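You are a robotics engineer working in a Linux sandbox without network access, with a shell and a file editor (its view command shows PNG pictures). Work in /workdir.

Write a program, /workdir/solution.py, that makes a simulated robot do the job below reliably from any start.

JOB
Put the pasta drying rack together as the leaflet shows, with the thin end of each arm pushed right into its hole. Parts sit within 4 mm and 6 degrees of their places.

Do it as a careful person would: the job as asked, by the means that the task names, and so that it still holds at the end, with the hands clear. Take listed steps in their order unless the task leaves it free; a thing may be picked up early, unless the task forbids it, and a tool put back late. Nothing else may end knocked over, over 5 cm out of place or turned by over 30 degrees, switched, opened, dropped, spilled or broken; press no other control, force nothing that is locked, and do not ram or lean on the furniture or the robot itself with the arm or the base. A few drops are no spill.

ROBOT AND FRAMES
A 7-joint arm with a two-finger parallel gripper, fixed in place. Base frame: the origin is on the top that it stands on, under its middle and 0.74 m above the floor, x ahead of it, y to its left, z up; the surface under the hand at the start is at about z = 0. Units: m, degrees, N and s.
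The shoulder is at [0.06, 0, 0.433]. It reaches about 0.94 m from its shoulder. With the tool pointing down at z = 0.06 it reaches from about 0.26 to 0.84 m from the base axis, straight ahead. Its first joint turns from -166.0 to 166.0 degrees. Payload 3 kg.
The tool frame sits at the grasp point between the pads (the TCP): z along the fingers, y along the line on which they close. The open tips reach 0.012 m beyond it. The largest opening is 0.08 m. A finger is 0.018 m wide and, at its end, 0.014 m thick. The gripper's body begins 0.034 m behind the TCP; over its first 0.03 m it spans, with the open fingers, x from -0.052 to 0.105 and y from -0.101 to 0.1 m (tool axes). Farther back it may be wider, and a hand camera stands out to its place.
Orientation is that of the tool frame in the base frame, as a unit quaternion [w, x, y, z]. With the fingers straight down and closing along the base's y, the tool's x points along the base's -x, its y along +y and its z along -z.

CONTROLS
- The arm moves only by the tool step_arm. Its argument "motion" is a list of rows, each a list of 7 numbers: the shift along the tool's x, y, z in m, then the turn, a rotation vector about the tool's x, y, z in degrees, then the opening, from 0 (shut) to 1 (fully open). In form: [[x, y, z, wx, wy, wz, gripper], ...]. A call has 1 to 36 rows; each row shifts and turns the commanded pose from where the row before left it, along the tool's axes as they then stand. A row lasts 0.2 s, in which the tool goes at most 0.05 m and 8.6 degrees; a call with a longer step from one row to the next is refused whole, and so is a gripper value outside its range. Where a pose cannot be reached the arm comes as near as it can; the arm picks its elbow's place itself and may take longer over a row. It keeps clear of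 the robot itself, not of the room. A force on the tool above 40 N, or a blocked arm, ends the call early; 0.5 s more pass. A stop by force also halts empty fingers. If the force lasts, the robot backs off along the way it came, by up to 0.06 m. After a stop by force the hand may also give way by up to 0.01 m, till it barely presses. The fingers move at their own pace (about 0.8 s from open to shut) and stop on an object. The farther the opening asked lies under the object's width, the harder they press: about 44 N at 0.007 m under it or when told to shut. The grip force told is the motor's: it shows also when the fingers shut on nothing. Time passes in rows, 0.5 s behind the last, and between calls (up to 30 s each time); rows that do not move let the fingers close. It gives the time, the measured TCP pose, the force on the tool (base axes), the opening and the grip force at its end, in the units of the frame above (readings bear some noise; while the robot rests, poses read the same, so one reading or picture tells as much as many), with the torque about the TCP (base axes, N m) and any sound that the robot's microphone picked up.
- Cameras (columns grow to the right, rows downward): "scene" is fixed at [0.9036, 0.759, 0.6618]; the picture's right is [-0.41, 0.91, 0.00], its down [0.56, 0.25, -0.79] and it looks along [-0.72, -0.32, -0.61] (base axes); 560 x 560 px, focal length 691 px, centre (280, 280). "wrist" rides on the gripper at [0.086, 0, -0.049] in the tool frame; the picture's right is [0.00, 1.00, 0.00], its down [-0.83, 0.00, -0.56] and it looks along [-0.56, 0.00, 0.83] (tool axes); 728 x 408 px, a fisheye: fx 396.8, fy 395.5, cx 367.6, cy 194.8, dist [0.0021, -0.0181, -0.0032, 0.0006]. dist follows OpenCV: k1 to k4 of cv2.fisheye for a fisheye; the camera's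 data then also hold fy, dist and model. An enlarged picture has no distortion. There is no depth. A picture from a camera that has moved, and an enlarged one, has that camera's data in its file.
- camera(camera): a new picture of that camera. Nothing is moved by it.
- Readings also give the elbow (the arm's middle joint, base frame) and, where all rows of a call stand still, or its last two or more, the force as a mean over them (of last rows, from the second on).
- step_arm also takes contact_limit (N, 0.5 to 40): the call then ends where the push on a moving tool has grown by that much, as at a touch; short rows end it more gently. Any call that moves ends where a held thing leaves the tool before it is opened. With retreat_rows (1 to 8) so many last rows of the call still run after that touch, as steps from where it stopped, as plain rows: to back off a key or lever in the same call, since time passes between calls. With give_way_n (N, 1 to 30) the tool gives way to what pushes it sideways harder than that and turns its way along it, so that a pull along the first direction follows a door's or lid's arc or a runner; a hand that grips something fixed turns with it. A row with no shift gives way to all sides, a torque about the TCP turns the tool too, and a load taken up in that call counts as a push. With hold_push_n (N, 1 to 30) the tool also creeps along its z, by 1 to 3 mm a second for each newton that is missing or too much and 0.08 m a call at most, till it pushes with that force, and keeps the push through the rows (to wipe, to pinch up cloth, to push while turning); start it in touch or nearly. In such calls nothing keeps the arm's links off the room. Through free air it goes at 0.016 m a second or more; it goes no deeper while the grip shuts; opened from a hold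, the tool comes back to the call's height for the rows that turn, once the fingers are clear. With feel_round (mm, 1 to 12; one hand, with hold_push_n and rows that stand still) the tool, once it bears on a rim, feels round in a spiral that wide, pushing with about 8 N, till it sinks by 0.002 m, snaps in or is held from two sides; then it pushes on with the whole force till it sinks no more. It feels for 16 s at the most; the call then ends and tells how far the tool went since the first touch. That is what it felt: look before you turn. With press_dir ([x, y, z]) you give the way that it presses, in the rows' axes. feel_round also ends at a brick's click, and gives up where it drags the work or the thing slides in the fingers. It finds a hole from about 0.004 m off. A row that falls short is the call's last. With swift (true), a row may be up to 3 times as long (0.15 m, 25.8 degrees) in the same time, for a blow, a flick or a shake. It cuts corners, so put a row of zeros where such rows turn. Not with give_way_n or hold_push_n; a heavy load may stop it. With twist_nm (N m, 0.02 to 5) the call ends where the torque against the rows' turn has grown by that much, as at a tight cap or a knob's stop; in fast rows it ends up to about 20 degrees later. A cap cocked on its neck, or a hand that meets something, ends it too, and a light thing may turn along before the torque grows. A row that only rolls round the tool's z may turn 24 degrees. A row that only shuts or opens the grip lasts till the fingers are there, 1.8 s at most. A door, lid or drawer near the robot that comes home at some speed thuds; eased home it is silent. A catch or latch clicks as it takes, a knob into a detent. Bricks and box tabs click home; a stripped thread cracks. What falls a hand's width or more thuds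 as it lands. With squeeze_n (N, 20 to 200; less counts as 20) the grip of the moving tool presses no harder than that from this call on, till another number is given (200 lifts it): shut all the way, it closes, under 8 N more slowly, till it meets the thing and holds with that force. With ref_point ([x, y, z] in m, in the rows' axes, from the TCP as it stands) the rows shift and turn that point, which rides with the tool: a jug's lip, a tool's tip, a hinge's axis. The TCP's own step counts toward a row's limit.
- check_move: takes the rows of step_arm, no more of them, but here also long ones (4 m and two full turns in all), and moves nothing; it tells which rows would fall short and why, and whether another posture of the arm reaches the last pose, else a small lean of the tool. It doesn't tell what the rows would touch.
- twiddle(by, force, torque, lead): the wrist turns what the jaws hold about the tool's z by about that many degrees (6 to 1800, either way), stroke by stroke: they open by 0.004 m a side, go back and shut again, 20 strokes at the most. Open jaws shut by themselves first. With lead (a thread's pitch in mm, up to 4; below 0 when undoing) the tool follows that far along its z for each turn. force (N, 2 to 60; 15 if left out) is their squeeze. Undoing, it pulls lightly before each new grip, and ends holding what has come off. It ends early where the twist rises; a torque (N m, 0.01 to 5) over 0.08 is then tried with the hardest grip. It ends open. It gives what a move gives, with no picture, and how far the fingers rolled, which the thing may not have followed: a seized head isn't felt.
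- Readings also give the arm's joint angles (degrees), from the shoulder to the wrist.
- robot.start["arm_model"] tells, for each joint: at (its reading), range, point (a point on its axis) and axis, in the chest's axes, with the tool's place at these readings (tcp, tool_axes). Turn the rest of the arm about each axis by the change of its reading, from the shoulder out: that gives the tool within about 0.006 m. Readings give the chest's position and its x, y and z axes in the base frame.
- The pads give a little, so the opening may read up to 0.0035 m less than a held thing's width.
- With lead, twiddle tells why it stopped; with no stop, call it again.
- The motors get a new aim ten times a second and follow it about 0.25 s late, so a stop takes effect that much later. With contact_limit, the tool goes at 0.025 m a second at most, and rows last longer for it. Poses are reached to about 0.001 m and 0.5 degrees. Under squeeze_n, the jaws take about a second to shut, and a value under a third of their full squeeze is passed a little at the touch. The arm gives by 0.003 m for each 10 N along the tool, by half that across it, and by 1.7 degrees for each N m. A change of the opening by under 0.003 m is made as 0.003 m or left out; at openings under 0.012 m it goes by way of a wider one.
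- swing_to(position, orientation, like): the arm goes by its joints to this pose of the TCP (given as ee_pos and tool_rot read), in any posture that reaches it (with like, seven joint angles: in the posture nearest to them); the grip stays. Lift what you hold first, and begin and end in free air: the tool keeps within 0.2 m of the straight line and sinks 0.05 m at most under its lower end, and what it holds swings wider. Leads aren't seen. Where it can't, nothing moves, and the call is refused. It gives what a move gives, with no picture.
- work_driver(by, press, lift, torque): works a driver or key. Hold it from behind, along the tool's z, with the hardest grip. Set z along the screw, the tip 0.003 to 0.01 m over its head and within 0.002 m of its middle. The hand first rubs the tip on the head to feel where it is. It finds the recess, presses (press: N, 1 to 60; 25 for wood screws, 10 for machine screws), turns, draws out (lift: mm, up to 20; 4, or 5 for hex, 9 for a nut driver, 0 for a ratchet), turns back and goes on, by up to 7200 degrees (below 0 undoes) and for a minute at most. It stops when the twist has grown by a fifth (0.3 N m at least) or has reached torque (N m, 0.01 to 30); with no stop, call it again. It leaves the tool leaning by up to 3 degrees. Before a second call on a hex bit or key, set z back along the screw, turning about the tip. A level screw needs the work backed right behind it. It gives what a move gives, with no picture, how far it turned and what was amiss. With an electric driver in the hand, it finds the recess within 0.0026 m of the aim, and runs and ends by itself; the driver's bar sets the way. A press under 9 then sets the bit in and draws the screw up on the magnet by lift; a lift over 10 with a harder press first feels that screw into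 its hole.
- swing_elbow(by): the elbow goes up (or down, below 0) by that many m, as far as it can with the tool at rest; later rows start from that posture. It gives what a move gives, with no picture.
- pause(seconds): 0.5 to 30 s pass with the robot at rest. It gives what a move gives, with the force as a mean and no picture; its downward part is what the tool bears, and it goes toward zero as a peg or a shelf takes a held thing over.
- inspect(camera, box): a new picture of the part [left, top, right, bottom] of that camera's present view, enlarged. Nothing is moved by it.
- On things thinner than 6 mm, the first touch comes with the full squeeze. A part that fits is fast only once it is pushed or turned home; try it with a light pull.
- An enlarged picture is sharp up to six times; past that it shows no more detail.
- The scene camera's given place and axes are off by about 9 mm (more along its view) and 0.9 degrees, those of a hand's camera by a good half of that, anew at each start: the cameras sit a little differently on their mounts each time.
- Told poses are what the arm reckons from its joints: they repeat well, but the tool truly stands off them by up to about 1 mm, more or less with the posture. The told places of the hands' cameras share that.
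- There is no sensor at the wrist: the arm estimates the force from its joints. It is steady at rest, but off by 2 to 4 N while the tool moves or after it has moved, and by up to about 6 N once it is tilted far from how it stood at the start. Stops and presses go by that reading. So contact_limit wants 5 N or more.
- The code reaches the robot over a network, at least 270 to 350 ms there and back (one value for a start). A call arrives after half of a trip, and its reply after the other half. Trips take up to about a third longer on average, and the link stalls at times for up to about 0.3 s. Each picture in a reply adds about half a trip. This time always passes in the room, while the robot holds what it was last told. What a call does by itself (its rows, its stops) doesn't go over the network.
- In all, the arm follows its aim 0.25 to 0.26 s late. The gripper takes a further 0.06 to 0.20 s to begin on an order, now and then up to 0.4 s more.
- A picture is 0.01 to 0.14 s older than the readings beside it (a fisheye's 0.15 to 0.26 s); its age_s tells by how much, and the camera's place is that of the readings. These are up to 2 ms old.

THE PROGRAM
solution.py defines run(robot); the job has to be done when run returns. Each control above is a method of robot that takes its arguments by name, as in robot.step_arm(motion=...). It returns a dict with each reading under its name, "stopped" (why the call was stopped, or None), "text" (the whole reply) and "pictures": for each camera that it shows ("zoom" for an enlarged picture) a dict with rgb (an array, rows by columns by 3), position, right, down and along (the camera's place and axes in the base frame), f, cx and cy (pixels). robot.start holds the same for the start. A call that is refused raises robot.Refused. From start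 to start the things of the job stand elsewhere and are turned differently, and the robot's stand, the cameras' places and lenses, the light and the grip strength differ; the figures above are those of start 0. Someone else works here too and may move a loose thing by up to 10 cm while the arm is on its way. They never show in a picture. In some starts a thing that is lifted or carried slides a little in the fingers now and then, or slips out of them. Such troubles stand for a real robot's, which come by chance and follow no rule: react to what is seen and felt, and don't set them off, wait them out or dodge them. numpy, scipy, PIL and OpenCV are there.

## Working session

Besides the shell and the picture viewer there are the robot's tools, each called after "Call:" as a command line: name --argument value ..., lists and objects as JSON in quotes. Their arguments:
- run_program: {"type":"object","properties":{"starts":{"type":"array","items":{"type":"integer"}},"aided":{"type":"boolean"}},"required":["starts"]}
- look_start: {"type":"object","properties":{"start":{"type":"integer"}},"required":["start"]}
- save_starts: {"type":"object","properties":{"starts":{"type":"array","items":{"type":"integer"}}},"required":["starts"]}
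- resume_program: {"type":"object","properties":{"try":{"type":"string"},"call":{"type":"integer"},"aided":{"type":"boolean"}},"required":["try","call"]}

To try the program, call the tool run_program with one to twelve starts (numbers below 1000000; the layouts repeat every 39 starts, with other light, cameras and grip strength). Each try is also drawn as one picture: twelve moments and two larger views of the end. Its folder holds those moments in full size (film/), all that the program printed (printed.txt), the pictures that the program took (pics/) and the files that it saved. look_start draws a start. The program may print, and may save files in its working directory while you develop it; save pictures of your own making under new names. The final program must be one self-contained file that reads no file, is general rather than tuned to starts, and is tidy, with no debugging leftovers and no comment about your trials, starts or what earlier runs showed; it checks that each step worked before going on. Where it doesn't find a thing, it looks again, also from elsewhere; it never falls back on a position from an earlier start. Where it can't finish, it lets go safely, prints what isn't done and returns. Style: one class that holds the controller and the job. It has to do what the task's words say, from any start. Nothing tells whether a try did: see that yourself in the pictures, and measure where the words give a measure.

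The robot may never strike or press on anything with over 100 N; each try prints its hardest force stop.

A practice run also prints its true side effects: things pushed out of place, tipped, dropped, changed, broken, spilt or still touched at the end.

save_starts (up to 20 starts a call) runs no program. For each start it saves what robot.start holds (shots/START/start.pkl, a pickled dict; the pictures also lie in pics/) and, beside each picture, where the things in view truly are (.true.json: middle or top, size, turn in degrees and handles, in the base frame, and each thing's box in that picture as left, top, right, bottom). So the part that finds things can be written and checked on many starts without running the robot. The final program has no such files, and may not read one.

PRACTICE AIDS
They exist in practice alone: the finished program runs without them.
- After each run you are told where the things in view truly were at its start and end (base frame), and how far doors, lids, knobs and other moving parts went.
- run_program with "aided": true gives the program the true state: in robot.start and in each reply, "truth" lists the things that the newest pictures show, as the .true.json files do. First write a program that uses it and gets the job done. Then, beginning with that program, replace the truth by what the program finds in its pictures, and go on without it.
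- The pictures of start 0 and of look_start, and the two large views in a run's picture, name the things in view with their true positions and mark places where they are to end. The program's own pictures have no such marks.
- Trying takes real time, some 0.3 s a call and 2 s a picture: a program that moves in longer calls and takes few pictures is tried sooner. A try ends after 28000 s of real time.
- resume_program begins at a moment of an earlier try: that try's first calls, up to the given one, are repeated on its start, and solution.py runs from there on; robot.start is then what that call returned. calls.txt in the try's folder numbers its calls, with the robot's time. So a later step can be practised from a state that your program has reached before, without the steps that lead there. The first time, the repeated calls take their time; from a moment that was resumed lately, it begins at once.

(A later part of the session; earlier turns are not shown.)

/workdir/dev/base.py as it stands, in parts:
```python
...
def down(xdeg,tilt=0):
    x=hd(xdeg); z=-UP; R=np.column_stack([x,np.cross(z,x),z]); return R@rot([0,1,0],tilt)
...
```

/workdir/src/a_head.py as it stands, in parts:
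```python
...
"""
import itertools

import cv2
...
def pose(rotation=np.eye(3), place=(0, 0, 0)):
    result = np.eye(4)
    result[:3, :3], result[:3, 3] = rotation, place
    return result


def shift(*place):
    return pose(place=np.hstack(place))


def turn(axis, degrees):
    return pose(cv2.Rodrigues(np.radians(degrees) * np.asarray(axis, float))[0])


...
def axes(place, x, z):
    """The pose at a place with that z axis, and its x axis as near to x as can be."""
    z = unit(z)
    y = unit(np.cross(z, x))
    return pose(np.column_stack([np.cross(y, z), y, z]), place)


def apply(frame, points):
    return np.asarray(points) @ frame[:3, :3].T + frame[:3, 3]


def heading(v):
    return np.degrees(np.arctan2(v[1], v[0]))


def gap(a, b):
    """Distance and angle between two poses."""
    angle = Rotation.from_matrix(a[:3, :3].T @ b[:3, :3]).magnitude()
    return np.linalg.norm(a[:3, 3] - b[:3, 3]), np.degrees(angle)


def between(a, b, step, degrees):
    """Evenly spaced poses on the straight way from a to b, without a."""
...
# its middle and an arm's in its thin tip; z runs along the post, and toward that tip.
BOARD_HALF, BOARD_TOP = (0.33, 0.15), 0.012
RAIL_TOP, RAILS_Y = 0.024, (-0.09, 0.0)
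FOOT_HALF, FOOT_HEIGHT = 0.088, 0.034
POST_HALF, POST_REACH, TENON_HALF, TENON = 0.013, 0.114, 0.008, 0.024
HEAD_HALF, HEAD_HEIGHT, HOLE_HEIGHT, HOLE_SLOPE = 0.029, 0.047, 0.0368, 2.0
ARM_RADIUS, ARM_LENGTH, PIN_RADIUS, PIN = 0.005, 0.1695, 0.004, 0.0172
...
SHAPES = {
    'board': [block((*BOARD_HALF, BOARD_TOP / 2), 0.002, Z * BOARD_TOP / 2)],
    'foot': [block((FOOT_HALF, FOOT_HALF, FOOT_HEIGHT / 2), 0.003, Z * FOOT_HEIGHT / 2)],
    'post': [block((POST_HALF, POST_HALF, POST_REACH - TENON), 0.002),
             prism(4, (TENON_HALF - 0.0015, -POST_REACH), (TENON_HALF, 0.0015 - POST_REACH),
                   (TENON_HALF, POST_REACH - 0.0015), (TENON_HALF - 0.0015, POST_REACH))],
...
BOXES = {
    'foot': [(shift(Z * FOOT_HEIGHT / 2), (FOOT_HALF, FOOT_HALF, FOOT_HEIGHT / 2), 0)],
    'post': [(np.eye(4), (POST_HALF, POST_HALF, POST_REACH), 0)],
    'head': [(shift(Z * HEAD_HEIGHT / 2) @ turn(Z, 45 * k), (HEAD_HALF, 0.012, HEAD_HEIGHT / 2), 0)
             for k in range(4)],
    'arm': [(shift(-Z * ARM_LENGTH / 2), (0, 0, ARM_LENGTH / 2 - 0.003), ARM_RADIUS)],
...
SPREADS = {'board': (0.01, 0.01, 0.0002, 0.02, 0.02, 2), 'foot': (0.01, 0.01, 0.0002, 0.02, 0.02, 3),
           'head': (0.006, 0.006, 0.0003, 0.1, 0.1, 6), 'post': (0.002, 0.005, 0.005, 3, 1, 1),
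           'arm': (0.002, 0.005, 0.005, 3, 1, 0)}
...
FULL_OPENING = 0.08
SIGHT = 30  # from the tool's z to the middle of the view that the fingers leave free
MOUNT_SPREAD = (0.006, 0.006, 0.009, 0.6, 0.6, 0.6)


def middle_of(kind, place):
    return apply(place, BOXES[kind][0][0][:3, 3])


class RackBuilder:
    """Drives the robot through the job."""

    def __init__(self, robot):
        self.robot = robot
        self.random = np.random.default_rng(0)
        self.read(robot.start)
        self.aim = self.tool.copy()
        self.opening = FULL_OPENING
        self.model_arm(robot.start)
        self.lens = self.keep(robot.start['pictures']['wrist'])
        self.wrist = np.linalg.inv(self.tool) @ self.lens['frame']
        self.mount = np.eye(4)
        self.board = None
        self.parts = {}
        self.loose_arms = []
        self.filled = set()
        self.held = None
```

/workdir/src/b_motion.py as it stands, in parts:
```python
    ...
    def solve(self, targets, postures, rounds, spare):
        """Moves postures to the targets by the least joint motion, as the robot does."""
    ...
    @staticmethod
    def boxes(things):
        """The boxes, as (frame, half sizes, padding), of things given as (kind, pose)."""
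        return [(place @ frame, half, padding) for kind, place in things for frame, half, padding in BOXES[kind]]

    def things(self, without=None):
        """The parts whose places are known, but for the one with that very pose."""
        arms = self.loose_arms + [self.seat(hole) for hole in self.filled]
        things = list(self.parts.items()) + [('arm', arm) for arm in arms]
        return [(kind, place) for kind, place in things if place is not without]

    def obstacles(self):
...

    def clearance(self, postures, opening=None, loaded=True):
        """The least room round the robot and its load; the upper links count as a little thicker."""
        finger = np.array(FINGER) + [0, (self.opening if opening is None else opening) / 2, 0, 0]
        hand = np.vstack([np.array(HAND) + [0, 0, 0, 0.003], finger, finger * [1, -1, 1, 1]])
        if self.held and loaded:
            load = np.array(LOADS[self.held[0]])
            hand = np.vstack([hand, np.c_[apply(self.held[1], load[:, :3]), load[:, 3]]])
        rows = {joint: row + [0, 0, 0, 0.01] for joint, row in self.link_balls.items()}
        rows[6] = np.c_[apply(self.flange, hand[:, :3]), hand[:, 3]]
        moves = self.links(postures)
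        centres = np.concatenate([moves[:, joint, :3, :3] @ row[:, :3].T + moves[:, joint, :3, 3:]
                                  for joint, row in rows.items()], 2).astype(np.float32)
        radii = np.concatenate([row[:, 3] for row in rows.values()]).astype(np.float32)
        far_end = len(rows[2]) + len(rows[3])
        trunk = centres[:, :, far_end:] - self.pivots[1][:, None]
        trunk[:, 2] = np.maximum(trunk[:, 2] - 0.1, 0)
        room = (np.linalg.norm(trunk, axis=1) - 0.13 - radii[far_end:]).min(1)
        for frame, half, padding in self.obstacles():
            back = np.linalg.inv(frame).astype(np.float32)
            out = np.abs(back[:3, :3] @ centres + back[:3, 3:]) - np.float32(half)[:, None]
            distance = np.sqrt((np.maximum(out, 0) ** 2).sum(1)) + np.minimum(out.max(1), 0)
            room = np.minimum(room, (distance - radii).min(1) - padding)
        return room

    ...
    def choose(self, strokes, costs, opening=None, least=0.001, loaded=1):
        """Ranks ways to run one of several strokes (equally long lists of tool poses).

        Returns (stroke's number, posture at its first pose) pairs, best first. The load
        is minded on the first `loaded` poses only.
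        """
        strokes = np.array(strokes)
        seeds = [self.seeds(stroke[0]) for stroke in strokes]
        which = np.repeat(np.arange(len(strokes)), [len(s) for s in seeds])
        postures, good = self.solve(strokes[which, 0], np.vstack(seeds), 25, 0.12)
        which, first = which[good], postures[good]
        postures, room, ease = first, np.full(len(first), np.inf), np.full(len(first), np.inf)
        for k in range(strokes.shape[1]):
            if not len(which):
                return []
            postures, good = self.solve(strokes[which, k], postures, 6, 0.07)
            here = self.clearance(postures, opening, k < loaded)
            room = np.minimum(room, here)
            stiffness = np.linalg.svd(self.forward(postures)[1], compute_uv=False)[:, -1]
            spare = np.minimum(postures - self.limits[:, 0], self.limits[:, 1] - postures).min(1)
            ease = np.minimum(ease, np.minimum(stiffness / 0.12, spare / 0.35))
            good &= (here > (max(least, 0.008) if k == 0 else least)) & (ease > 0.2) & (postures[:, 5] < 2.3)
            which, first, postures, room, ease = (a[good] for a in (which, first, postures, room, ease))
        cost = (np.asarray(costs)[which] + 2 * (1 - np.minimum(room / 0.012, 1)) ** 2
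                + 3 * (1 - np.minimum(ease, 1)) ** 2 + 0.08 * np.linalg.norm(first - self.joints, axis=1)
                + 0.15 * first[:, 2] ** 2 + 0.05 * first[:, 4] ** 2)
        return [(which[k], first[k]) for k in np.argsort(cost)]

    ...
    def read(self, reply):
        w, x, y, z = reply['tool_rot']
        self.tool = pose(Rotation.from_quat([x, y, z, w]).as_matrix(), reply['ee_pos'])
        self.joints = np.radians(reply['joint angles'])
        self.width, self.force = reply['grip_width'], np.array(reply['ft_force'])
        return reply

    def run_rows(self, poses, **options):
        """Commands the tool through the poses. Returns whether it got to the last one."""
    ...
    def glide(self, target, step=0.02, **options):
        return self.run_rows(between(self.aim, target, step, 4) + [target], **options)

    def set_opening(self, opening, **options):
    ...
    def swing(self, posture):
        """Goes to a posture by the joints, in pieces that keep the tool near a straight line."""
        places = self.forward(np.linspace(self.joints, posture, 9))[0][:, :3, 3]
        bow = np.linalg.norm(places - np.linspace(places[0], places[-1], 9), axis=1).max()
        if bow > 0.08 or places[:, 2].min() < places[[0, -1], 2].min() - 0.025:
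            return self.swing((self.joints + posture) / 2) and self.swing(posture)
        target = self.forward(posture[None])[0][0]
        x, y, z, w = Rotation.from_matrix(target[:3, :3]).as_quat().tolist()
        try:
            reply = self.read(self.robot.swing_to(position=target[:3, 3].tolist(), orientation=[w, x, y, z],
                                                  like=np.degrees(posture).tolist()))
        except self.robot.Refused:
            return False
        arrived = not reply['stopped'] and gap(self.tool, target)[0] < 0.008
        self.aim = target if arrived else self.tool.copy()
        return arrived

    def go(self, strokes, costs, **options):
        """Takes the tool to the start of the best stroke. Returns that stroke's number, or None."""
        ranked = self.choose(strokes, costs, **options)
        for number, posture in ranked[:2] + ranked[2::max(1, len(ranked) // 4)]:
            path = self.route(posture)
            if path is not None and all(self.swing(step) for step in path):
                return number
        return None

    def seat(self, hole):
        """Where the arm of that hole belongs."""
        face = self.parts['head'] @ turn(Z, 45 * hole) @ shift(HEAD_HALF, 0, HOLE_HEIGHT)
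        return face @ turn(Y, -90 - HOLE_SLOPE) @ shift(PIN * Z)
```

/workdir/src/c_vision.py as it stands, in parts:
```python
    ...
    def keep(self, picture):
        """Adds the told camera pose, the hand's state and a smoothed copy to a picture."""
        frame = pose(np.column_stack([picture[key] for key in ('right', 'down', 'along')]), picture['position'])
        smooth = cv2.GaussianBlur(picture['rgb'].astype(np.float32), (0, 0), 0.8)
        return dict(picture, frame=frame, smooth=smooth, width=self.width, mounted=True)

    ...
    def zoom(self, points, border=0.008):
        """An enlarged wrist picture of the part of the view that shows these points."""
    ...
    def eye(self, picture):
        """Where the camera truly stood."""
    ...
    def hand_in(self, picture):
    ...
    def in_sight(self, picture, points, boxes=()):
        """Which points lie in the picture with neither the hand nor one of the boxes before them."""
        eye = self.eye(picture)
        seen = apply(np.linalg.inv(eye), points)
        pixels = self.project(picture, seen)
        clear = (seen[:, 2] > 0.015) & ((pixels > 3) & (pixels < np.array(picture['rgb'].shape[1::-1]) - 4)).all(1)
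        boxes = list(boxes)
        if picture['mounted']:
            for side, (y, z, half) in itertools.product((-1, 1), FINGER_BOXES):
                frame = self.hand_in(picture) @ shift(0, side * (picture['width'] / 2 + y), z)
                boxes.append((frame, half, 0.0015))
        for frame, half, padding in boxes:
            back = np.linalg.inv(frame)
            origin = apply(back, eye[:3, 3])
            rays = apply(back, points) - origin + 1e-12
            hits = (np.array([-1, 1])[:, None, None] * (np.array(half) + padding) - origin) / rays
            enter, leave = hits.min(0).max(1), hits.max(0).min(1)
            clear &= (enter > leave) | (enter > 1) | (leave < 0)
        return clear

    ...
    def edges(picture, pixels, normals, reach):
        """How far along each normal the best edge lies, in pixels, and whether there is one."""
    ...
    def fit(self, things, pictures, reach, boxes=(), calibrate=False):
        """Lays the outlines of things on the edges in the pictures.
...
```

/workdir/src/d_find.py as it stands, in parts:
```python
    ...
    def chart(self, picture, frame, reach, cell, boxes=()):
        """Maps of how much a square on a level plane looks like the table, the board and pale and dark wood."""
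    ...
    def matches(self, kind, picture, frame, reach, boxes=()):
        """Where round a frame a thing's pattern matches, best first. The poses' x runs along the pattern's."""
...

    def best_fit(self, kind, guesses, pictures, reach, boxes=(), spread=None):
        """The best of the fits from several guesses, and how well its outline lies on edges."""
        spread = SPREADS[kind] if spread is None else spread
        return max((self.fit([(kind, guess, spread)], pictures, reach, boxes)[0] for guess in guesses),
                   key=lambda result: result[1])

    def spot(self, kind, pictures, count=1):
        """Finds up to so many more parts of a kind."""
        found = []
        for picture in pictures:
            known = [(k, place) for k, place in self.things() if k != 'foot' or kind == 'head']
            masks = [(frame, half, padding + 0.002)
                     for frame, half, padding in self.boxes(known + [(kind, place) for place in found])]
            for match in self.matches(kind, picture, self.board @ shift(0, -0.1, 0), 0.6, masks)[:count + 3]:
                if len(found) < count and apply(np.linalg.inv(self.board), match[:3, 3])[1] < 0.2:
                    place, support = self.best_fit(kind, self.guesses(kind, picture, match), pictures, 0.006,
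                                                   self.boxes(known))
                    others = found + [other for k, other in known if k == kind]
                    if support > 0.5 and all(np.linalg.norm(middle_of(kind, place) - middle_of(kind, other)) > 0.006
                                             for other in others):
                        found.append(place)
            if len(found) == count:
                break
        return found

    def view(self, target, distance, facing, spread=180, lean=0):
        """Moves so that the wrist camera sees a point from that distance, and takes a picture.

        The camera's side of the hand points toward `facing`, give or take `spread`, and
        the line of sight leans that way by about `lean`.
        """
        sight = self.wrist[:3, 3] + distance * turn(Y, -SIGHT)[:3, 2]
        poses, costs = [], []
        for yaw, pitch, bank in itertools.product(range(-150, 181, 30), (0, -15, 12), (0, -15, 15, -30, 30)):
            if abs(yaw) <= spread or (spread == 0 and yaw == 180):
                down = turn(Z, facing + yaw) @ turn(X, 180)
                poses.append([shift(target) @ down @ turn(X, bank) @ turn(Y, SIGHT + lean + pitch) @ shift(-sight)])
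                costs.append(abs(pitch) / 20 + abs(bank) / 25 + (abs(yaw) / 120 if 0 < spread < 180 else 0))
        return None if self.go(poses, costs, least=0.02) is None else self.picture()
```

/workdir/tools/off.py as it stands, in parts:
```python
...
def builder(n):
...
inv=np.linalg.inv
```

```bash
cd /workdir; python3 - <<'EOF'
s=open('src/a_head.py').read()
s=s.replace("import itertools\n","import functools\nimport itertools\n")
s=s.replace('''        self.held = None
''','''        self.fixed = set()
        self.bare = []
        self.source = None
        self.next_hole = None
''').replace('''        self.read(robot.start)
''','''        self.held = None
        self.read(robot.start)
''')
s=s.replace('''MOUNT_SPREAD = (0.006, 0.006, 0.009, 0.6, 0.6, 0.6)
''','''MOUNT_SPREAD = (0.006, 0.006, 0.009, 0.6, 0.6, 0.6)

# For each part the opening with which it is approached and its width between the pads.
OPENINGS = {'post': 0.044, 'head': FULL_OPENING, 'arm': 0.022}
WIDTHS = {'post': 2 * POST_HALF, 'head': 2 * HEAD_HALF, 'arm': 2 * ARM_RADIUS}
# Where the camera looks, one after another, for the parts: x and y on the board, the
# distance, and the way that the hand faces with the leeway in that.
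OUTLOOKS = [(0, -0.01, 0.46, 90, 0), (-0.17, -0.04, 0.33, 0, 0), (0.17, -0.04, 0.33, 0, 0),
            (0, -0.2, 0.4, 90, 180), (-0.3, -0.2, 0.35, 90, 180), (0.3, -0.2, 0.35, 90, 180),
            (0.35, 0.05, 0.35, 90, 180), (-0.35, 0.05, 0.35, 90, 180), (0, 0.08, 0.4, 90, 180)]
''')
open('src/a_head.py','w').write(s)

s=open('src/b_motion.py').read()
s=s.replace('''    def clearance(self, postures, opening=None, loaded=True):''','''    def clearance(self, postures, opening=None, loaded=True, boxes=None):''')
s=s.replace('''        for frame, half, padding in self.obstacles():''','''        for frame, half, padding in self.obstacles() if boxes is None else boxes:''')
s=s.replace('''        Returns (stroke's number, posture at its first pose) pairs, best first.''','''        Returns (stroke's number, posture at its first pose, cost), best first.''')
s=s.replace("return [(which[k], first[k]) for k in np.argsort(cost)]","return [(which[k], first[k], cost[k]) for k in np.argsort(cost)]")
s=s.replace("for number, posture in ranked[:2]","for number, posture, _ in ranked[:2]")
s=s.replace('''        self.width, self.force = reply['grip_width'], np.array(reply['ft_force'])
        return reply
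''','''        self.width = reply['grip_width']
        if self.held and self.width < WIDTHS[self.held[0]] - 0.006:
            kind, self.held, self.aim = self.held[0], None, self.tool.copy()
            raise RuntimeError(f'The {kind} slipped out of the fingers.')
        return reply
''')
s=s.replace('''        self.aim = target if arrived else self.tool.copy()
        return arrived

    def go(''','''        self.aim = target if arrived else self.tool.copy()
        if reply['stopped']:
            raise RuntimeError('The arm was stopped on its way.')
        return arrived

    def go(''')
a=s.index("    def seat(self, hole)")
s=s[:a].rstrip()+"\n"
s=s.replace("    def things(self, without=None):\n        \"\"\"The parts whose places are known, but for the one with that very pose.\"\"\"","    def things(self):\n        \"\"\"The parts whose places are known, as (kind, pose).\"\"\"")
s=s.replace('''        things = list(self.parts.items()) + [('arm', arm) for arm in arms]
        return [(kind, place) for kind, place in things if place is not without]
''','''        return list(self.parts.items()) + [('arm', arm) for arm in arms]

    def home(self, kind):
        """Where the post or the head belongs."""
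        height = POST_REACH - TENON if kind == 'post' else 2 * (POST_REACH - TENON)
        return self.parts['foot'] @ shift(Z * (FOOT_HEIGHT + height))

    def seat(self, hole):
        """Where the arm of that hole belongs. The even holes lie square to the foot's sides."""
        face = self.parts['head'] @ turn(Z, 45 * hole) @ shift(HEAD_HALF, 0, HOLE_HEIGHT)
        return face @ turn(Y, -90 - HOLE_SLOPE) @ shift(PIN * Z)
''')
open('src/b_motion.py','w').write(s)

s=open('src/c_vision.py').read()
s=s.replace("width=self.width, mounted=True)","width=self.width, load=self.held, mounted=True)")
s=s.replace('''                boxes.append((frame, half, 0.0015))
''','''                boxes.append((frame, half, 0.0015))
            if picture['load']:
                kind, grip = picture['load']
                boxes += self.boxes([(kind, self.hand_in(picture) @ grip)], 0.001)
''')
open('src/c_vision.py','w').write(s)

s=open('src/b_motion.py').read()
s=s.replace('''    def boxes(things):''','''    def boxes(things, margin=0):''').replace('''        return [(place @ frame, half, padding) for kind, place in things for frame, half, padding in BOXES[kind]]''','''        return [(place @ frame, half, padding + margin)
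                for kind, place in things for frame, half, padding in BOXES[kind]]''')
open('src/b_motion.py','w').write(s)

s=open('src/d_find.py').read()
s=s.replace('''            masks = [(frame, half, padding + 0.002)
                     for frame, half, padding in self.boxes(known + [(kind, place) for place in found])]
''','''            masks = self.boxes(known + [(kind, place) for place in found], 0.002)
''')
a=s.index("    def best_fit("); b=s.index("    def spot(")
s=s[:a]+'''    def best_fit(self, kind, guesses, pictures, reach, boxes=(), spread=None):
        """The best fit from several guesses, the likeliest first, and how well it lies on edges."""
        spread = SPREADS[kind] if spread is None else spread
        fits = [self.fit([(kind, guess, spread)], pictures, reach, boxes)[0] for guess in guesses]
        return fits[np.argmax([support - 0.01 * rank for rank, (_, support) in enumerate(fits)])]

'''+s[b:]
s=s.replace('''        return None if self.go(poses, costs, least=0.02) is None else self.picture()
''','''        return self.go(poses, costs, least=0.02) is not None
''').replace("sees a point from that distance, and takes a picture.","sees a point from that distance, if it can.")
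open('src/d_find.py','w').write(s)
EOF
cat > src/e_stock.py <<'EOF'

    # ---- Taking stock ----

    def find_board(self):
        """Finds the board roughly, from the scene camera or else by looking round with the hand."""
        for bearing in (None, None, 0, 50, -50, 100, -100):
            if bearing is None:
                picture = dict(self.keep(self.robot.camera(camera='scene')['pictures']['scene']), mounted=False)
            elif self.view(apply(turn(Z, bearing), 0.5 * X), 0.55, bearing, 0):
                picture = self.picture()
            for match in self.matches('board', picture, np.eye(4), 1.0)[:1]:
                self.board = self.guesses('board', picture, match)[0]
                return
        raise RuntimeError('The board with the parts is nowhere to be seen.')

    def outlooks(self):
        """Pictures of the board and the table round it, from one side after another."""
        for x, y, distance, facing, leeway in OUTLOOKS:
            if self.view(apply(self.board, (x, y, 0.02)), distance, heading(self.board[:3, 0]) + facing, leeway):
                picture = self.picture()
                self.bare.append(self.chart(picture, self.board, 0.5, 0.01)[..., 0])
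                yield picture

    def calibrate(self, pictures, things, reach):
        """Fits the board, some parts and the wrist camera's seat to the same pictures."""
        things = [('board', self.board)] + things
        fits = self.fit([(kind, place, SPREADS[kind]) for kind, place in things], pictures, reach, calibrate=True)
        self.board = fits[0][0]
        if fits[0][1] < 0.45:
            self.board, self.mount = None, np.eye(4)
            raise RuntimeError("The board isn't where it seemed to be.")

    def missing(self):
        """How many of each kind are not accounted for."""
        kinds = [kind for kind, _ in self.things() + ([self.held] if self.held else [])]
        return {kind: count - kinds.count(kind) for kind, count in KIT.items() if kinds.count(kind) < count}

    def take_stock(self):
        """Finds all parts afresh, looking from more and more sides while one is missing."""
        fresh = self.board is None
        if fresh:
            self.find_board()
        self.bare = []
        if not self.held:
            self.set_opening(FULL_OPENING)
        outlooks = self.outlooks()
        pictures = list(itertools.islice(outlooks, 3))
        if fresh and pictures:
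            for match in self.matches('board', pictures[0], self.board, 0.45)[:1]:
                self.board = self.guesses('board', pictures[0], match)[0]
            self.calibrate(pictures, [], 0.025)
        self.place_foot(pictures)
        if self.source is not None:
            self.check_rack()
        self.parts = {kind: place for kind, place in self.parts.items() if kind in self.fixed | {'foot'}}
        self.loose_arms = []
        while True:
            for kind, count in self.missing().items():
                found = self.spot(kind, pictures, count)
                if kind == 'arm':
                    self.loose_arms += found
                elif found:
                    self.parts[kind] = found[0]
            further = next(outlooks, None) if self.missing() else None
            if further is None:
                break
            pictures = [further] + pictures[:3]
        if fresh:
            self.calibrate(pictures, self.things(), 0.003)
        self.stale = False

    def place_foot(self, pictures):
        """Finds the foot; what is fixed to it goes with it."""
        known = self.parts
        self.parts, filled, loose = {}, self.filled, self.loose_arms
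        self.filled, self.loose_arms = set(), []
        found = self.spot('foot', pictures)
        self.parts, self.filled, self.loose_arms = known, filled, loose
        if not found:
            raise RuntimeError("The foot can't be found.")
        turned = heading((np.linalg.inv(self.parts.get('foot', found[0])) @ found[0])[:3, 0])
        self.parts['foot'] = found[0] @ turn(Z, -90 * round(turned / 90))
        self.parts.update({kind: self.home(kind) for kind in self.fixed})

    def measure_head(self, picture, reach=0.004):
        """The head's pose on the post, which has some play, and how well it fits the picture."""
        head = self.parts['head'] if 'head' in self.fixed else self.home('head')
        guesses = [shift(reach * way) @ head for way in (0 * X, X, Y, -X, -Y)]
        return self.best_fit('head', guesses, [picture], reach / 2, spread=(0.003, 0.003, 0.0005, 0.5, 0.5, 2))

    def measure_arm(self, picture, hole):
        """How far the arm of a hole stands out of it, and how well it fits the picture."""
        settled = self.seat(hole) @ shift(-Z * PIN / 2) @ turn(Y, HOLE_SLOPE) @ shift(Z * PIN / 2)
        arm, support = self.best_fit('arm', [settled @ shift(-Z * out) for out in (0, 0.002, 0.004, 0.007, 0.01)],
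                                     [picture], 0.002, self.boxes([('head', self.parts['head'])], 0.0005),
                                     (0.001, 0.001, 0.001, 2, 2, 0))
        return -apply(np.linalg.inv(settled), arm[:3, 3])[2], support

    def check_rack(self):
        """Looks at what stands on the foot. Returns the holes whose arms are not right in."""
        top = apply(self.home('head'), Z * HOLE_HEIGHT)
        if not self.view(top, 0.2, 0, lean=0 if 'head' in self.fixed else 20):
            raise RuntimeError("The rack can't be looked at.")
        picture = self.zoom(top + 0.06 * np.array([X, -X, Y, -Y, 0.2 * Z, -Z]))
        head, support = self.measure_head(picture)
        if support > 0.6:
            self.fixed = {'post', 'head'}
            self.parts.update(post=self.home('post'), head=head)
            arms = [self.measure_arm(picture, hole) for hole in range(8)]
            self.filled = {hole for hole, (_, support) in enumerate(arms) if support > 0.6}
            return {hole for hole in self.filled if arms[hole][0] > 0.003}
        _, support = self.best_fit('post', [self.home('post')], [picture], 0.003, spread=(0.002,) * 3 + (1,) * 3)
        self.fixed, self.filled = {'post'} if support > 0.6 else set(), set()
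        self.parts.update({kind: self.home(kind) for kind in self.fixed})
        return set()
EOF
cat > src/f_hands.py <<'EOF'

    # ---- Picking up and laying down ----

    @staticmethod
    def grips(kind, any_way=False):
        """Ways to take a part, as (tool's pose above it, tool's pose on it, cost) in the part's frame.

        The wrist camera faces the end that goes in. With any_way, an arm may be taken
        as it can only be laid elsewhere.
        """
        if kind == 'head':
            holds = [(turn(Z, 45 * k) @ shift(Z * (HEAD_HEIGHT - 0.016)) @ turn(X, 180), pitch, 0, abs(pitch) / 15)
                     for k in range(8) for pitch in (0, 15, -15)]
        elif kind == 'post':
            holds = [(axes(-end * back * Z, end * Z, -X) @ turn(X, roll), pitch, short,
                      abs(roll) / 10 + abs(back - 0.021) * 30 + abs(pitch - 24) / 20 + short * 50)
                     for end, back, roll, pitch, short in itertools.product(
                         (1, -1), (0.021, 0.006, 0.036), (0, 4, -4, 8, -8), (24, 14), (0.003, 0.006))]
        elif any_way:
            holds = [(axes(-back * Z, end * Z, -X) @ turn(X, roll), pitch, 0.008 + abs(pitch) / 1e4,
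                      abs(roll) / 20 + abs(back - 0.085) * 10 + abs(pitch - 10) / 40)
                     for end, back, roll, pitch in itertools.product(
                         (1, -1), (0.085, 0.066, 0.106, 0.024, 0.156), (0, 12, -12, 24, -24), (10, -8, 28))]
        else:
            holds = [(axes(-back * Z, Z, -X) @ turn(X, roll), pitch, short,
                      abs(roll) / 25 + (0.066 - back) * 40 + abs(pitch - 18) / 30 + short * 100)
                     for back, roll, pitch, short in itertools.product(
                         (0.066, 0.045), (0, 10, -10, 20, -20), (18, 4, 30), (0.003, 0.006, 0.009))]
        rise = 0.07 if kind == 'head' else 0.055
        return [(frame @ shift(-rise * Z) @ turn(Y, pitch) @ shift(-short * Z),
                 frame @ turn(Y, pitch) @ shift(-short * Z), cost) for frame, pitch, short, cost in holds]

    def move_part(self, kind, old, new):
        """Notes that a loose part lies at another place; None stands for the hand."""
        if kind == 'arm':
            self.loose_arms = [arm for arm in self.loose_arms if arm is not old] + [new] * (new is not None)
        elif new is None:
            del self.parts[kind]
        else:
            self.parts[kind] = new

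    def pick(self, kind, place, any_way=False):
        """Picks up a loose part, after a close look at it. Returns whether there is a way to."""
        grips = self.grips(kind, any_way)
        number = self.go([[place @ above, place @ on] for above, on, _ in grips], [cost for *_, cost in grips],
                         opening=OPENINGS[kind], travel=OPENINGS[kind])
        if number is None:
            return False
        above, on, _ = grips[number]
        others = self.boxes([thing for thing in self.things() if thing[1] is not place])
        spread = SPREADS[kind] if kind == 'head' else (0.001, 0.003, 0.003, 2, 0.5, 0.5 * (kind == 'post'))
        seen, support = self.best_fit(kind, [place], [self.picture()], 0.004, others, spread)
        if support < 0.6 or gap(seen, place)[0] > 0.006:
            raise RuntimeError(f"The {kind} isn't where it was.")
        self.move_part(kind, place, seen)
        self.glide(seen @ above)
        if not self.glide(seen @ on, 0.005, contact_limit=8):
            self.glide(seen @ above)
            raise RuntimeError(f'Something is in the way to the {kind}.')
        self.set_opening(0)
        if not -0.004 < self.width - WIDTHS[kind] < 0.002:
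            self.set_opening(OPENINGS[kind])
            self.glide(seen @ above)
            raise RuntimeError(f"The {kind} isn't between the fingers as it should be.")
        self.move_part(kind, seen, None)
        self.source, self.held = seen, (kind, self.squared(kind, np.linalg.inv(self.tool) @ seen))
        self.run_rows([shift(0.008 * Z) @ self.aim] + between(shift(0.008 * Z) @ self.aim, seen @ above, 0.015, 4))
        return True

    @staticmethod
    def squared(kind, grip):
        """A part's pose in the tool frame once the pads have centred it and turned it flat."""
        middle, along = grip[:3, 3] * [1, 0, 1], grip[:3, 2] * [1, 0, 1]
        if kind == 'head':
            return axes(middle, X, along)
        return axes(middle, -Z, along * np.sign(along[0]) if kind == 'post' else along)

    def measure_load(self, picture):
        """Notes how the held part now sits in the fingers."""
        (kind, grip), hand = self.held, self.hand_in(picture)
        pivot = {'arm': (0.003, 0.0007, 0.003, 0.4, 3, 0), 'post': (0.003, 0.002, 0, 1, 3, 0.3),
                 'head': (0.003, 0.001, 0.002, 0.4, 3, 0.5)}[kind]
        slips = [np.eye(4)] + [shift(size * way) for size in (0.004, -0.004, 0.009, -0.009) for way in (X, Z)]
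        slips += [turn(Y, angle) for angle in (5, -5, 12, -12)]
        for guesses in (slips[:1], slips):
            seen, support = self.best_fit(kind, [hand @ slip @ grip for slip in guesses], [dict(picture, load=None)],
                                          0.002, spread=pivot)
            if support > 0.85:
                break
        if support < 0.55:
            raise RuntimeError(f"It isn't clear how the {kind} sits in the fingers.")
        self.held = picture['load'] = kind, np.linalg.inv(hand) @ seen

    def carrying(self, place):
        """The tool's pose that brings the held part to that place."""
        return place @ np.linalg.inv(self.held[1])

    def let_go(self, away):
        """Opens the fingers and draws them back along themselves."""
        kind, self.held = self.held[0], None
        self.set_opening(OPENINGS[kind])
        self.glide(self.aim @ shift(-away * Z), 0.015)

    def free_spots(self):
        """Places on the bare table where an arm may lie and be taken however full the rack is."""
        bare = cv2.erode(np.max(self.bare, axis=0), np.ones((5, 5))) > 0.5
        spots = []
        for x, y, way in itertools.product(np.arange(-0.3, 0.31, 0.06), (-0.2, -0.26, -0.32), range(0, 360, 45)):
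            spot = shift(x, y, ARM_RADIUS) @ turn(Z, way) @ axes(X * ARM_LENGTH / 2, Z, X)
            line = apply(spot, np.linspace(0 * Z, -ARM_LENGTH * Z, 9))
            column, row = np.round(line[:, :2] / 0.01 + 50).astype(int).T
            others = [apply(arm, np.linspace(0 * Z, -ARM_LENGTH * Z, 9)) for arm in self.loose_arms]
            apart = all(np.linalg.norm(apply(self.board, line)[:, None] - other, axis=2).min() > 0.05 for other in others)
            if apart and bare[row, column].all() and -0.35 < line[:, 1].min() and line[:, 1].max() < -0.174:
                spots.append(self.board @ spot)
        above, on, _ = min((grip for grip in self.grips('arm') if grip[1][0, 3] > 0.008), key=lambda grip: grip[2])
        filled, self.filled = self.filled, set(range(8)) if 'head' in self.fixed else set()
        ranked = self.choose([[spot @ above, spot @ on] for spot in spots], [0] * len(spots), OPENINGS['arm'],
                             least=-0.002, loaded=0) if spots else []
        self.filled = filled
        return [(spots[number], cost) for number, _, cost in ranked if cost < ranked[0][2] + 1.5]

    def lay_down(self, spots):
        """Lays the held part down at the best of these (place, cost) pairs. Returns whether it could."""
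        kind = self.held[0]
        rolls = (0, 12, -12) if kind == 'arm' else (0,)
        options = [(spot @ turn(Z, roll), cost + abs(roll) / 12) for spot, cost in spots for roll in rolls]
        strokes = [[shift(rise * Z) @ self.carrying(spot) for rise in (0.05, 0.004)] for spot, _ in options]
        number = self.go(strokes, [cost for _, cost in options], opening=OPENINGS[kind], least=-0.001) if spots else None
        if number is None:
            return False
        self.measure_load(self.picture())
        spot = options[number][0]
        self.glide(shift(0.02 * Z) @ self.carrying(spot))
        self.glide(shift(-0.001 * Z) @ self.carrying(spot), 0.003, contact_limit=6)
        self.let_go(0.05)
        self.move_part(kind, None, axes(spot[:3, 3], Z, spot[:3, 2]) if kind == 'arm' else spot)
        return True
EOF
cat > src/g_job.py <<'EOF'

    # ---- The leaflet's steps ----

    def press_on(self, seat):
        """Lowers the held part onto its seat. Returns whether it came to bear there, and else lifts it off."""
        target = self.carrying(seat)
        self.glide(shift(0.034 * Z) @ target, 0.01)
        self.glide(shift(-0.012 * Z) @ target, 0.002, contact_limit=9)
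        height = self.tool[2, 3] - target[2, 3]
        home = -0.009 < height < 0.008
        if home:
            self.glide(shift(Z * (self.tool[2, 3] - self.aim[2, 3])) @ self.aim, 0.002)
        else:
            self.glide(shift(0.06 * Z) @ target, 0.01)
        return home

    def over_seat(self, seats):
        """Carries the held part over the handiest of several equal seats, and returns that."""
        strokes = [[shift(rise * Z) @ self.carrying(seat) for rise in (0.075, 0.035, 0)] for seat in seats]
        number = self.go(strokes, [0] * len(seats), opening=OPENINGS[self.held[0]])
        if number is None:
            raise RuntimeError(f"The {self.held[0]} can't be brought to its place.")
        return seats[number]

    def mount_post(self):
        """Step 2: the post goes into the foot."""
        foot = self.parts['foot']
        if self.view(middle_of('foot', foot), 0.28, 0):
            self.parts['foot'], support = self.best_fit('foot', [foot], [self.picture()], 0.003)
            if support < 0.6:
                self.parts['foot'] = foot
                raise RuntimeError("The foot isn't where it was.")
        seat = self.over_seat([self.home('post') @ turn(Z, 90 * k) @ turn(X, 180) for k in range(4)])
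        self.measure_load(self.zoom(apply(self.tool @ self.held[1], [-0.02 * Z, 0.07 * Z]), 0.02))
        if not self.press_on(seat):
            raise RuntimeError("The post didn't go into the foot.")
        self.let_go(0.06)
        self.parts['post'] = self.home('post')
        self.check_rack()
        if 'post' not in self.fixed:
            raise RuntimeError("The post doesn't stand in the foot.")

    def mount_head(self):
        """Step 3: the head goes onto the post. Its square socket fits one way in two."""
        for twist in (0, 45, 0, 45):
            seat = self.over_seat([self.home('head') @ turn(Z, 90 * k + twist) for k in range(4)])
            picture = self.picture()
            self.measure_load(picture)
            post, support = self.best_fit('post', [self.home('post')], [picture], 0.003,
                                          spread=(0.002, 0.002, 0.0005, 0.5, 0.5, 1))
            if support < 0.5:
                raise RuntimeError("The post isn't where it was.")
            lean = apply(post, Z * POST_REACH) - apply(self.home('post'), Z * POST_REACH)
            if self.press_on(shift(lean * [1, 1, 0]) @ seat):
                break
        else:
            raise RuntimeError("The head didn't go onto the post.")
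        self.let_go(0.05)
        self.parts['head'] = self.home('head')
        self.check_rack()
        if 'head' not in self.fixed:
            raise RuntimeError("The head doesn't sit on the post.")

    def open_holes(self, filled):
        """Steps 4 and 5: the holes square to the foot's sides come before the diagonal ones."""
        return [hole for hole in range(0, 8, 2) if hole not in filled] or [h for h in range(8) if h not in filled]

    def follow_head(self, picture):
        """Measures where the head now leans to, and returns by how much it has moved."""
        head, support = self.measure_head(picture)
        if support < 0.5:
            raise RuntimeError("The head isn't where it was.")
        moved = middle_of('head', head) - middle_of('head', self.parts['head'])
        self.parts['head'] = head
        return moved

    def face_picture(self, hole):
        return self.zoom(apply(self.seat(hole), [(0, 0.024, -0.035), (0, -0.024, -0.035), (0.01, 0, 0.01)]), 0.003)

    def mount_arm(self):
        """The held arm goes into a hole."""
        options = list(itertools.product(self.open_holes(self.filled), (0, 10, -10, 25, -25, 45, -45)))

        def stroke(hole, roll):
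            """Over the head, back, before the hole, just in, and pushed home."""
            return [self.carrying(shift(rise * Z) @ self.seat(hole) @ shift(Z * (depth - PIN)) @ turn(Z, roll))
                    for depth, rise in ((0.042, 0.03), (-0.01, 0.03), (-0.007, 0), (0.007, 0), (PIN + 0.003, 0))]

        number = self.go([stroke(*option) for option in options],
                         [abs(roll) / 25 + 10 * (hole != self.next_hole) for hole, roll in options],
                         opening=OPENINGS['arm'], loaded=3)
        if number is None:
            raise RuntimeError("The arm can't be brought to a hole.")
        hole, roll = options[number]
        picture = self.zoom(np.vstack([apply(self.parts['head'], SHAPES['head'][0]), self.tool[:3, 3]]), 0.006)
        self.measure_load(picture)
        self.follow_head(picture)
        _, back, before, just_in, home = stroke(hole, roll)
        self.run_rows(between(self.aim, back, 0.015, 4) + between(back, before, 0.01, 4) + [before])
        entered = self.glide(just_in, 0.002, contact_limit=6)
        if entered:
            picture = self.face_picture(hole)
            self.follow_head(picture)
            entered = apply(np.linalg.inv(self.seat(hole)), (self.tool @ self.held[1])[:3, 3])[2] > 0.003 - PIN
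        if not entered:
            self.run_rows(between(self.aim, before, 0.004, 4) + between(before, back, 0.01, 4))
            raise RuntimeError("The arm didn't find its hole.")
        self.glide(home, 0.002, contact_limit=6)
        self.let_go(0.035)
        self.filled.add(hole)
        picture = self.face_picture(hole)
        self.follow_head(picture)
        out, support = self.measure_arm(picture, hole)
        if support < 0.6:
            raise RuntimeError("The arm didn't stay in its hole.")

    def blockers(self, arm):
        """The sets of holes that must be empty for a loose arm to be taken, each with its cost."""
        grips = self.grips('arm')
        strokes = np.array([[arm @ above, arm @ on] for above, on, _ in grips])
        ranked = self.choose(strokes, [cost for *_, cost in grips], OPENINGS['arm'], least=0.0015)
        if not ranked:
            return {}
        numbers, first, costs = map(np.array, zip(*ranked))
        postures = np.vstack([first, self.solve(strokes[numbers, 1], first, 6, 0.05)[0]])
        room = [self.clearance(postures, OPENINGS['arm'], boxes=self.boxes([('arm', self.seat(hole))]))
                for hole in range(8)]
        blocked = np.reshape(room, (8, 2, -1)).min(1).T < 0.014
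        return {frozenset(np.flatnonzero(row).tolist()): cost for row, cost in zip(blocked[::-1], costs[::-1])}

    def schedule(self):
        """Orders the loose arms and the holes so that the rack bars the way to as few arms as can be.

        Returns (arm, hole, whether the arm has first to be laid elsewhere) for each.
        """
        blockers = [self.blockers(arm) for arm in self.loose_arms]

        @functools.cache
        def best(arms, filled):
            plans = []
            for arm, hole in itertools.product(arms, self.open_holes(filled)):
                costs = [cost for holes, cost in blockers[arm].items() if not holes & filled]
                lopsided = abs(sum(np.exp(0.25j * np.pi * k) for k in filled | {hole}))
                rest_cost, rest = best(arms - {arm}, filled | {hole})
                plans.append((min(costs, default=20) + 0.3 * lopsided ** 2 + rest_cost, [(arm, hole, not costs)] + rest))
            return min(plans, default=(0, []))

        plan = best(frozenset(range(len(blockers))), frozenset(self.filled))[1]
        return [(self.loose_arms[arm], hole, barred) for arm, hole, barred in plan]

    def fetch_arm(self):
        """Picks up the next arm, or first lays one elsewhere that couldn't be taken in its turn."""
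        plan = self.schedule()
        for arm, _, barred in plan:
            if barred and self.pick('arm', arm, any_way=True):
                if not self.lay_down(self.free_spots()):
                    raise RuntimeError('There is no room to lay the arm down.')
                return
        for arm, self.next_hole, barred in plan:
            if not barred and self.pick('arm', arm):
                return
        raise RuntimeError('No loose arm can be taken.')

    # ---- The job ----

    def advance(self):
        """Does the next piece of the job. Returns whether the rack is complete."""
        if self.stale:
            self.take_stock()
        if self.held:
            {'post': self.mount_post, 'head': self.mount_head, 'arm': self.mount_arm}[self.held[0]]()
        elif 'head' not in self.fixed:
            kind = 'head' if 'post' in self.fixed else 'post'
            if kind not in self.parts or not self.pick(kind, self.parts[kind]):
                raise RuntimeError(f"The {kind} can't be taken.")
        elif len(self.filled) < 8:
            self.fetch_arm()
        else:
            self.check_rack()
            self.stale = len(self.filled) < 8
            return not self.stale
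        return False

    def build(self):
        setbacks = 0
        while setbacks < 6:
            try:
                if self.advance():
                    print('The rack is put together.')
                    return
            except RuntimeError as setback:
                print(setback)
                setbacks += 1
                self.stale = True
EOF
python3 - <<'EOF'
s=open('/workdir/src/a_head.py').read()
s=s.replace("BOARD_HALF, BOARD_TOP =","KIT = {'foot': 1, 'post': 1, 'head': 1, 'arm': 8}\nBOARD_HALF, BOARD_TOP =")
s=s.replace("        self.next_hole = None\n","        self.next_hole = None\n        self.stale = True\n")
open('/workdir/src/a_head.py','w').write(s)
s=open('/workdir/src/b_motion.py').read()
s=s.replace('''    def go(self, strokes, costs, **options):
        """Takes the tool to the start of the best stroke. Returns that stroke's number, or None."""
        ranked = self.choose(strokes, costs, **options)
''','''    def go(self, strokes, costs, travel=None, **options):
        """Takes the tool to the start of the best stroke, with the fingers set to `travel` if given.

        Returns that stroke's number, or None.
        """
        ranked = self.choose(strokes, costs, **options)
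        if ranked and travel not in (None, self.opening):
            self.set_opening(travel)
''')
open('/workdir/src/b_motion.py','w').write(s)
EOF
cat > tools/sch.py <<'EOF'
exec(open('tools/off.py').read())
for n in map(int,sys.argv[1:]):
    b=builder(n); f=b.parts['foot']; t=time.time()
    post=axes(b.parts['post'][:3,3],Z,b.board[:3,0]); b.parts['post']=post
    out=[]
    for kind in('post','head'):
        G=b.grips(kind); p=b.parts[kind]
        r=b.choose([[p@a,p@o] for a,o,_ in G],[c for *_,c in G],OPENINGS[kind])
        if not r: out.append(kind+' NONE'); continue
        o=G[r[0][0]][1]; b.held=(kind,b.squared(kind,inv(o))); del b.parts[kind]
        cs=[]
        for tw in((0,) if kind=='post' else (0,45)):
            seats=[b.home(kind)@turn(Z,90*k+tw)@turn(X,180*(kind=='post')) for k in range(4)]
            r2=b.choose([[shift(rise*Z)@b.carrying(s) for rise in (0.075,0.035,0)] for s in seats],[0]*4,OPENINGS[kind]); cs.append(r2[0][2] if r2 else 99)
        out.append('%s %.1f(%.1f) %s'%(kind,r[0][2],G[r[0][0]][2],np.round(cs,1))); b.held=None; b.parts[kind]=b.home(kind); b.fixed.add(kind)
    plan=b.schedule(); idx=lambda a:[i for i,x in enumerate(b.loose_arms) if x is a][0]
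    s=''
    for a,h,bar in plan:
        s+=' %d>%d'%(idx(a),h)
        if bar:
            G=b.grips('arm',True); r=b.choose([[a@u,a@o] for u,o,_ in G],[c for *_,c in G],OPENINGS['arm']); s+='*(%s)'%('%.1f'%r[0][2] if r else 'NONE')
    cs=[]; b.held=('arm',b.squared('arm',inv(b.grips('arm')[0][1]))); b.loose_arms=[]
    for h in range(8):
        b.filled={k for k in range(8) if k!=h and (h%2 or k%2==0)}
        rolls=(0, 10, -10, 25, -25, 45, -45)
        S=[[b.carrying(shift(rise * Z) @ b.seat(h) @ shift(Z * (depth - PIN)) @ turn(Z, roll)) for depth, rise in ((0.042, 0.03), (-0.01, 0.03), (-0.007, 0), (0.007, 0), (PIN + 0.003, 0))] for roll in rolls]
        r=b.choose(S,[abs(x)/25 for x in rolls],0.022,loaded=3); cs.append(r[0][2] if r else 99)
    print(n,*out,s,'| ins %.1f'%max(cs),'%.0fs'%(time.time()-t),flush=True)
EOF
(python3 tools/sch.py $(seq 0 19) > out/s1.txt 2>&1 & python3 tools/sch.py $(seq 20 38) > out/s2.txt 2>&1; wait); cat out/s1.txt out/s2.txt
```

```text
0 post 1.5(0.8) [0.5] head 0.3(0.0) [0.1 0.1]  0>2 1>6 5>0 6>4 2>1*(0.8) 3>5*(1.4) 4>3*(1.5) 7>7*(2.3) | ins 99.0 3s
1 post 1.5(0.8) [0.5] head NONE  4>2 5>6 7>4 6>0 0>1 1>5 2>3 3>7 | ins 99.0 2s
2 post 1.6(0.8) [0.5] head 1.4(1.0) [0.1 0.1]  0>2 6>6 5>0 1>4 2>1 3>5 4>3*(1.3) 7>7*(2.5) | ins 2.7 2s
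3 post 1.5(0.8) [0.4] head 1.1(1.0) [0.  0.1]  0>2 1>6 4>4 5>0 2>1 3>5 6>3*(2.3) 7>7*(5.0) | ins 2.9 3s
4 post 1.9(0.3) [0.3] head 2.2(1.0) [0.1 0.1]  0>6 5>2 1>4 2>0 7>1 6>5 3>3*(2.0) 4>7*(1.0) | ins 1.7 2s
5 post 1.5(0.8) [0.4] head 2.8(1.0) [0.  0.1]  5>2 0>6 6>4 7>0 1>1*(1.0) 2>5*(1.9) 3>3*(3.0) 4>7*(1.3) | ins 2.7 3s
6 post 1.5(0.8) [0.5] head 1.2(1.0) [0.1 0.1]  0>2 1>6 5>4 4>0 3>1 2>5 6>3*(1.4) 7>7*(2.5) | ins 1.9 3s
7 post 1.6(0.8) [0.4] head 0.2(0.0) [0.1 0.1]  1>2 5>6 0>0 2>4 3>1 4>5*(1.3) 6>3*(1.1) 7>7*(2.5) | ins 1.2 3s
8 post 1.5(0.8) [0.4] head 0.4(0.0) [0.1 0.1]  0>2 1>6 5>4 6>0 2>1*(1.5) 3>5*(2.1) 4>3*(1.2) 7>7*(1.4) | ins 2.3 3s
9 post 1.6(0.8) [0.4] head 0.3(0.0) [0.1 0.1]  0>2 1>6 4>4 5>0 2>1 3>5 6>3*(1.5) 7>7*(2.7) | ins 2.9 3s
10 post 1.4(0.8) [0.6] head 0.5(0.0) [0.1 0.1]  4>6 6>2 5>0 2>4 0>7 1>3 3>1 7>5*(5.0) | ins 1.5 2s
11 post 1.8(0.8) [0.4] head 2.8(1.0) [0.1 0.1]  0>2 1>6 4>4 5>0 2>1*(1.6) 3>5*(3.4) 6>7 7>3 | ins 1.5 2s
12 post 1.4(0.8) [0.5] head 0.7(0.0) [0.1 0. ]  0>2 1>6 4>4 5>0 2>1 3>5 6>3*(2.2) 7>7*(4.7) | ins 99.0 3s
13 post 1.5(0.3) [0.2] head 1.1(1.0) [0.1 0.1]  0>2 1>6 5>4 6>0 2>1*(1.5) 3>5*(2.1) 4>3*(1.2) 7>7*(1.6) | ins 1.8 3s
14 post 2.3(0.8) [0.4] head 0.3(0.0) [0.1 0.1]  0>2 1>6 5>4 4>0 2>1*(1.8) 6>5 3>3*(3.9) 7>7 | ins 2.2 2s
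15 post 1.5(0.8) [0.3] head NONE  0>0 6>4 4>2 7>6 5>1 1>5 2>3*(2.0) 3>7*(1.9) | ins 99.0 2s
16 post 1.5(0.8) [0.4] head 1.4(1.0) [0.1 0.1]  0>2 5>6 6>4 7>0 1>1*(1.2) 2>5*(1.2) 3>3*(1.8) 4>7*(1.3) | ins 2.6 3s
17 post 1.5(0.8) [0.4] head 0.2(0.0) [0.1 0.1]  0>2 6>6 4>4 5>0 1>1 2>5 3>3 7>7*(3.9) | ins 2.5 2s
18 post 2.1(0.3) [0.3] head NONE  1>2 4>6 5>4 6>0 2>1 0>5 3>3 7>7 | ins 99.0 2s
19 post 1.6(0.8) [0.5] head 1.5(1.0) [0.  0.1]  0>2 1>6 5>0 2>4 3>1 4>5*(1.3) 6>3*(1.0) 7>7*(2.0) | ins 2.5 3s
20 post 1.9(0.3) [0.3] head 0.1(0.0) [0.1 0.1]  1>2 4>6 5>4 6>0 0>1*(1.1) 2>5*(1.2) 3>3*(2.1) 7>7 | ins 2.4 2s
21 post 1.6(0.8) [0.3] head 0.1(0.0) [0.1 0.1]  0>2 5>6 1>4 6>0 2>1 3>5 4>3*(1.3) 7>7*(1.5) | ins 1.7 3s
22 post 1.6(0.8) [0.5] head 1.2(1.0) [0.  0.1]  0>2 1>6 5>4 6>0 2>1 3>5*(1.1) 4>3*(1.3) 7>7*(1.6) | ins 1.7 3s
23 post 1.5(0.8) [0.4] head 1.2(1.0) [0.1 0.1]  6>2 5>6 4>0 0>4 1>1 2>5 3>3 7>7*(5.0) | ins 2.8 2s
24 post 1.7(0.3) [0.4] head 0.1(0.0) [0.1 0.1]  0>2 4>6 6>4 5>0 1>3 3>7 2>1 7>5*(1.5) | ins 99.0 2s
25 post 1.6(0.8) [0.4] head 2.3(1.0) [0.3 0.3]  2>2 0>6 4>4 5>0 1>1 3>5 6>7 7>3 | ins 99.0 2s
26 post 1.6(0.8) [0.3] head NONE  0>0 1>4 4>2 5>6 2>7 6>3 7>1 3>5*(2.2) | ins 99.0 2s
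27 post 1.4(0.3) [0.4] head 1.5(1.0) [0.1 0.1]  0>2 1>6 5>4 6>0 2>1*(1.0) 3>5*(1.5) 4>3*(1.3) 7>7*(1.5) | ins 2.1 3s
28 post 1.9(0.8) [0.4] head 1.1(0.0) [0.1 0.1]  0>2 1>6 4>4 5>0 2>1*(1.8) 7>5 6>7 3>3*(4.8) | ins 1.4 2s
29 post 1.5(0.8) [0.5] head 0.2(0.0) [0.1 0. ]  0>2 1>6 2>4 5>0 3>1 4>5*(1.3) 6>3*(1.0) 7>7*(1.9) | ins 3.0 3s
30 post 1.5(0.8) [0.5] head 1.3(1.0) [0.1 0.1]  4>2 2>6 1>0 5>4 0>1 3>5 6>3*(1.2) 7>7*(2.1) | ins 1.6 2s
31 post 1.5(0.3) [0.2] head 1.1(1.0) [0.1 0.1]  0>2 5>6 6>4 7>0 1>1*(1.1) 2>5*(1.3) 3>3*(1.7) 4>7*(1.2) | ins 2.4 3s
32 post 1.5(0.8) [0.5] head 1.2(1.0) [0.  0.1]  1>2 0>6 4>4 5>0 2>1 3>5 6>3*(1.6) 7>7*(2.7) | ins 3.1 2s
33 post 1.8(0.3) [0.4] head 0.3(0.0) [0.  0.1]  2>2 1>6 4>4 5>0 6>1 7>5 0>3*(1.1) 3>7*(2.1) | ins 2.5 2s
34 post 1.5(0.8) [0.5] head NONE  0>0*(NONE) 2>4 1>6 4>2 6>1 5>5 3>3 7>7 | ins 99.0 2s
35 post 1.4(0.8) [0.5] head 1.4(1.0) [0.1 0.1]  0>2 5>6 4>4 6>0 1>1 3>5 2>3 7>7*(2.3) | ins 1.6 2s
36 post 1.4(0.8) [0.4] head 1.7(1.0) [0.1 0.1]  4>2 5>6 6>0 7>4 0>3 1>7 2>1 3>5*(1.6) | ins 2.6 2s
37 post 2.0(0.8) [0.4] head 0.1(0.0) [0.1 0.1]  1>2 0>6 4>4 5>0 7>1 6>5 2>3*(1.7) 3>7*(4.6) | ins 1.6 2s
38 post 1.5(0.8) [0.4] head 0.2(0.0) [0.  0.1]  0>2 2>6 5>4 6>0 1>1*(0.7) 3>5*(1.3) 4>3*(1.3) 7>7*(1.6) | ins 1.8 3s
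```

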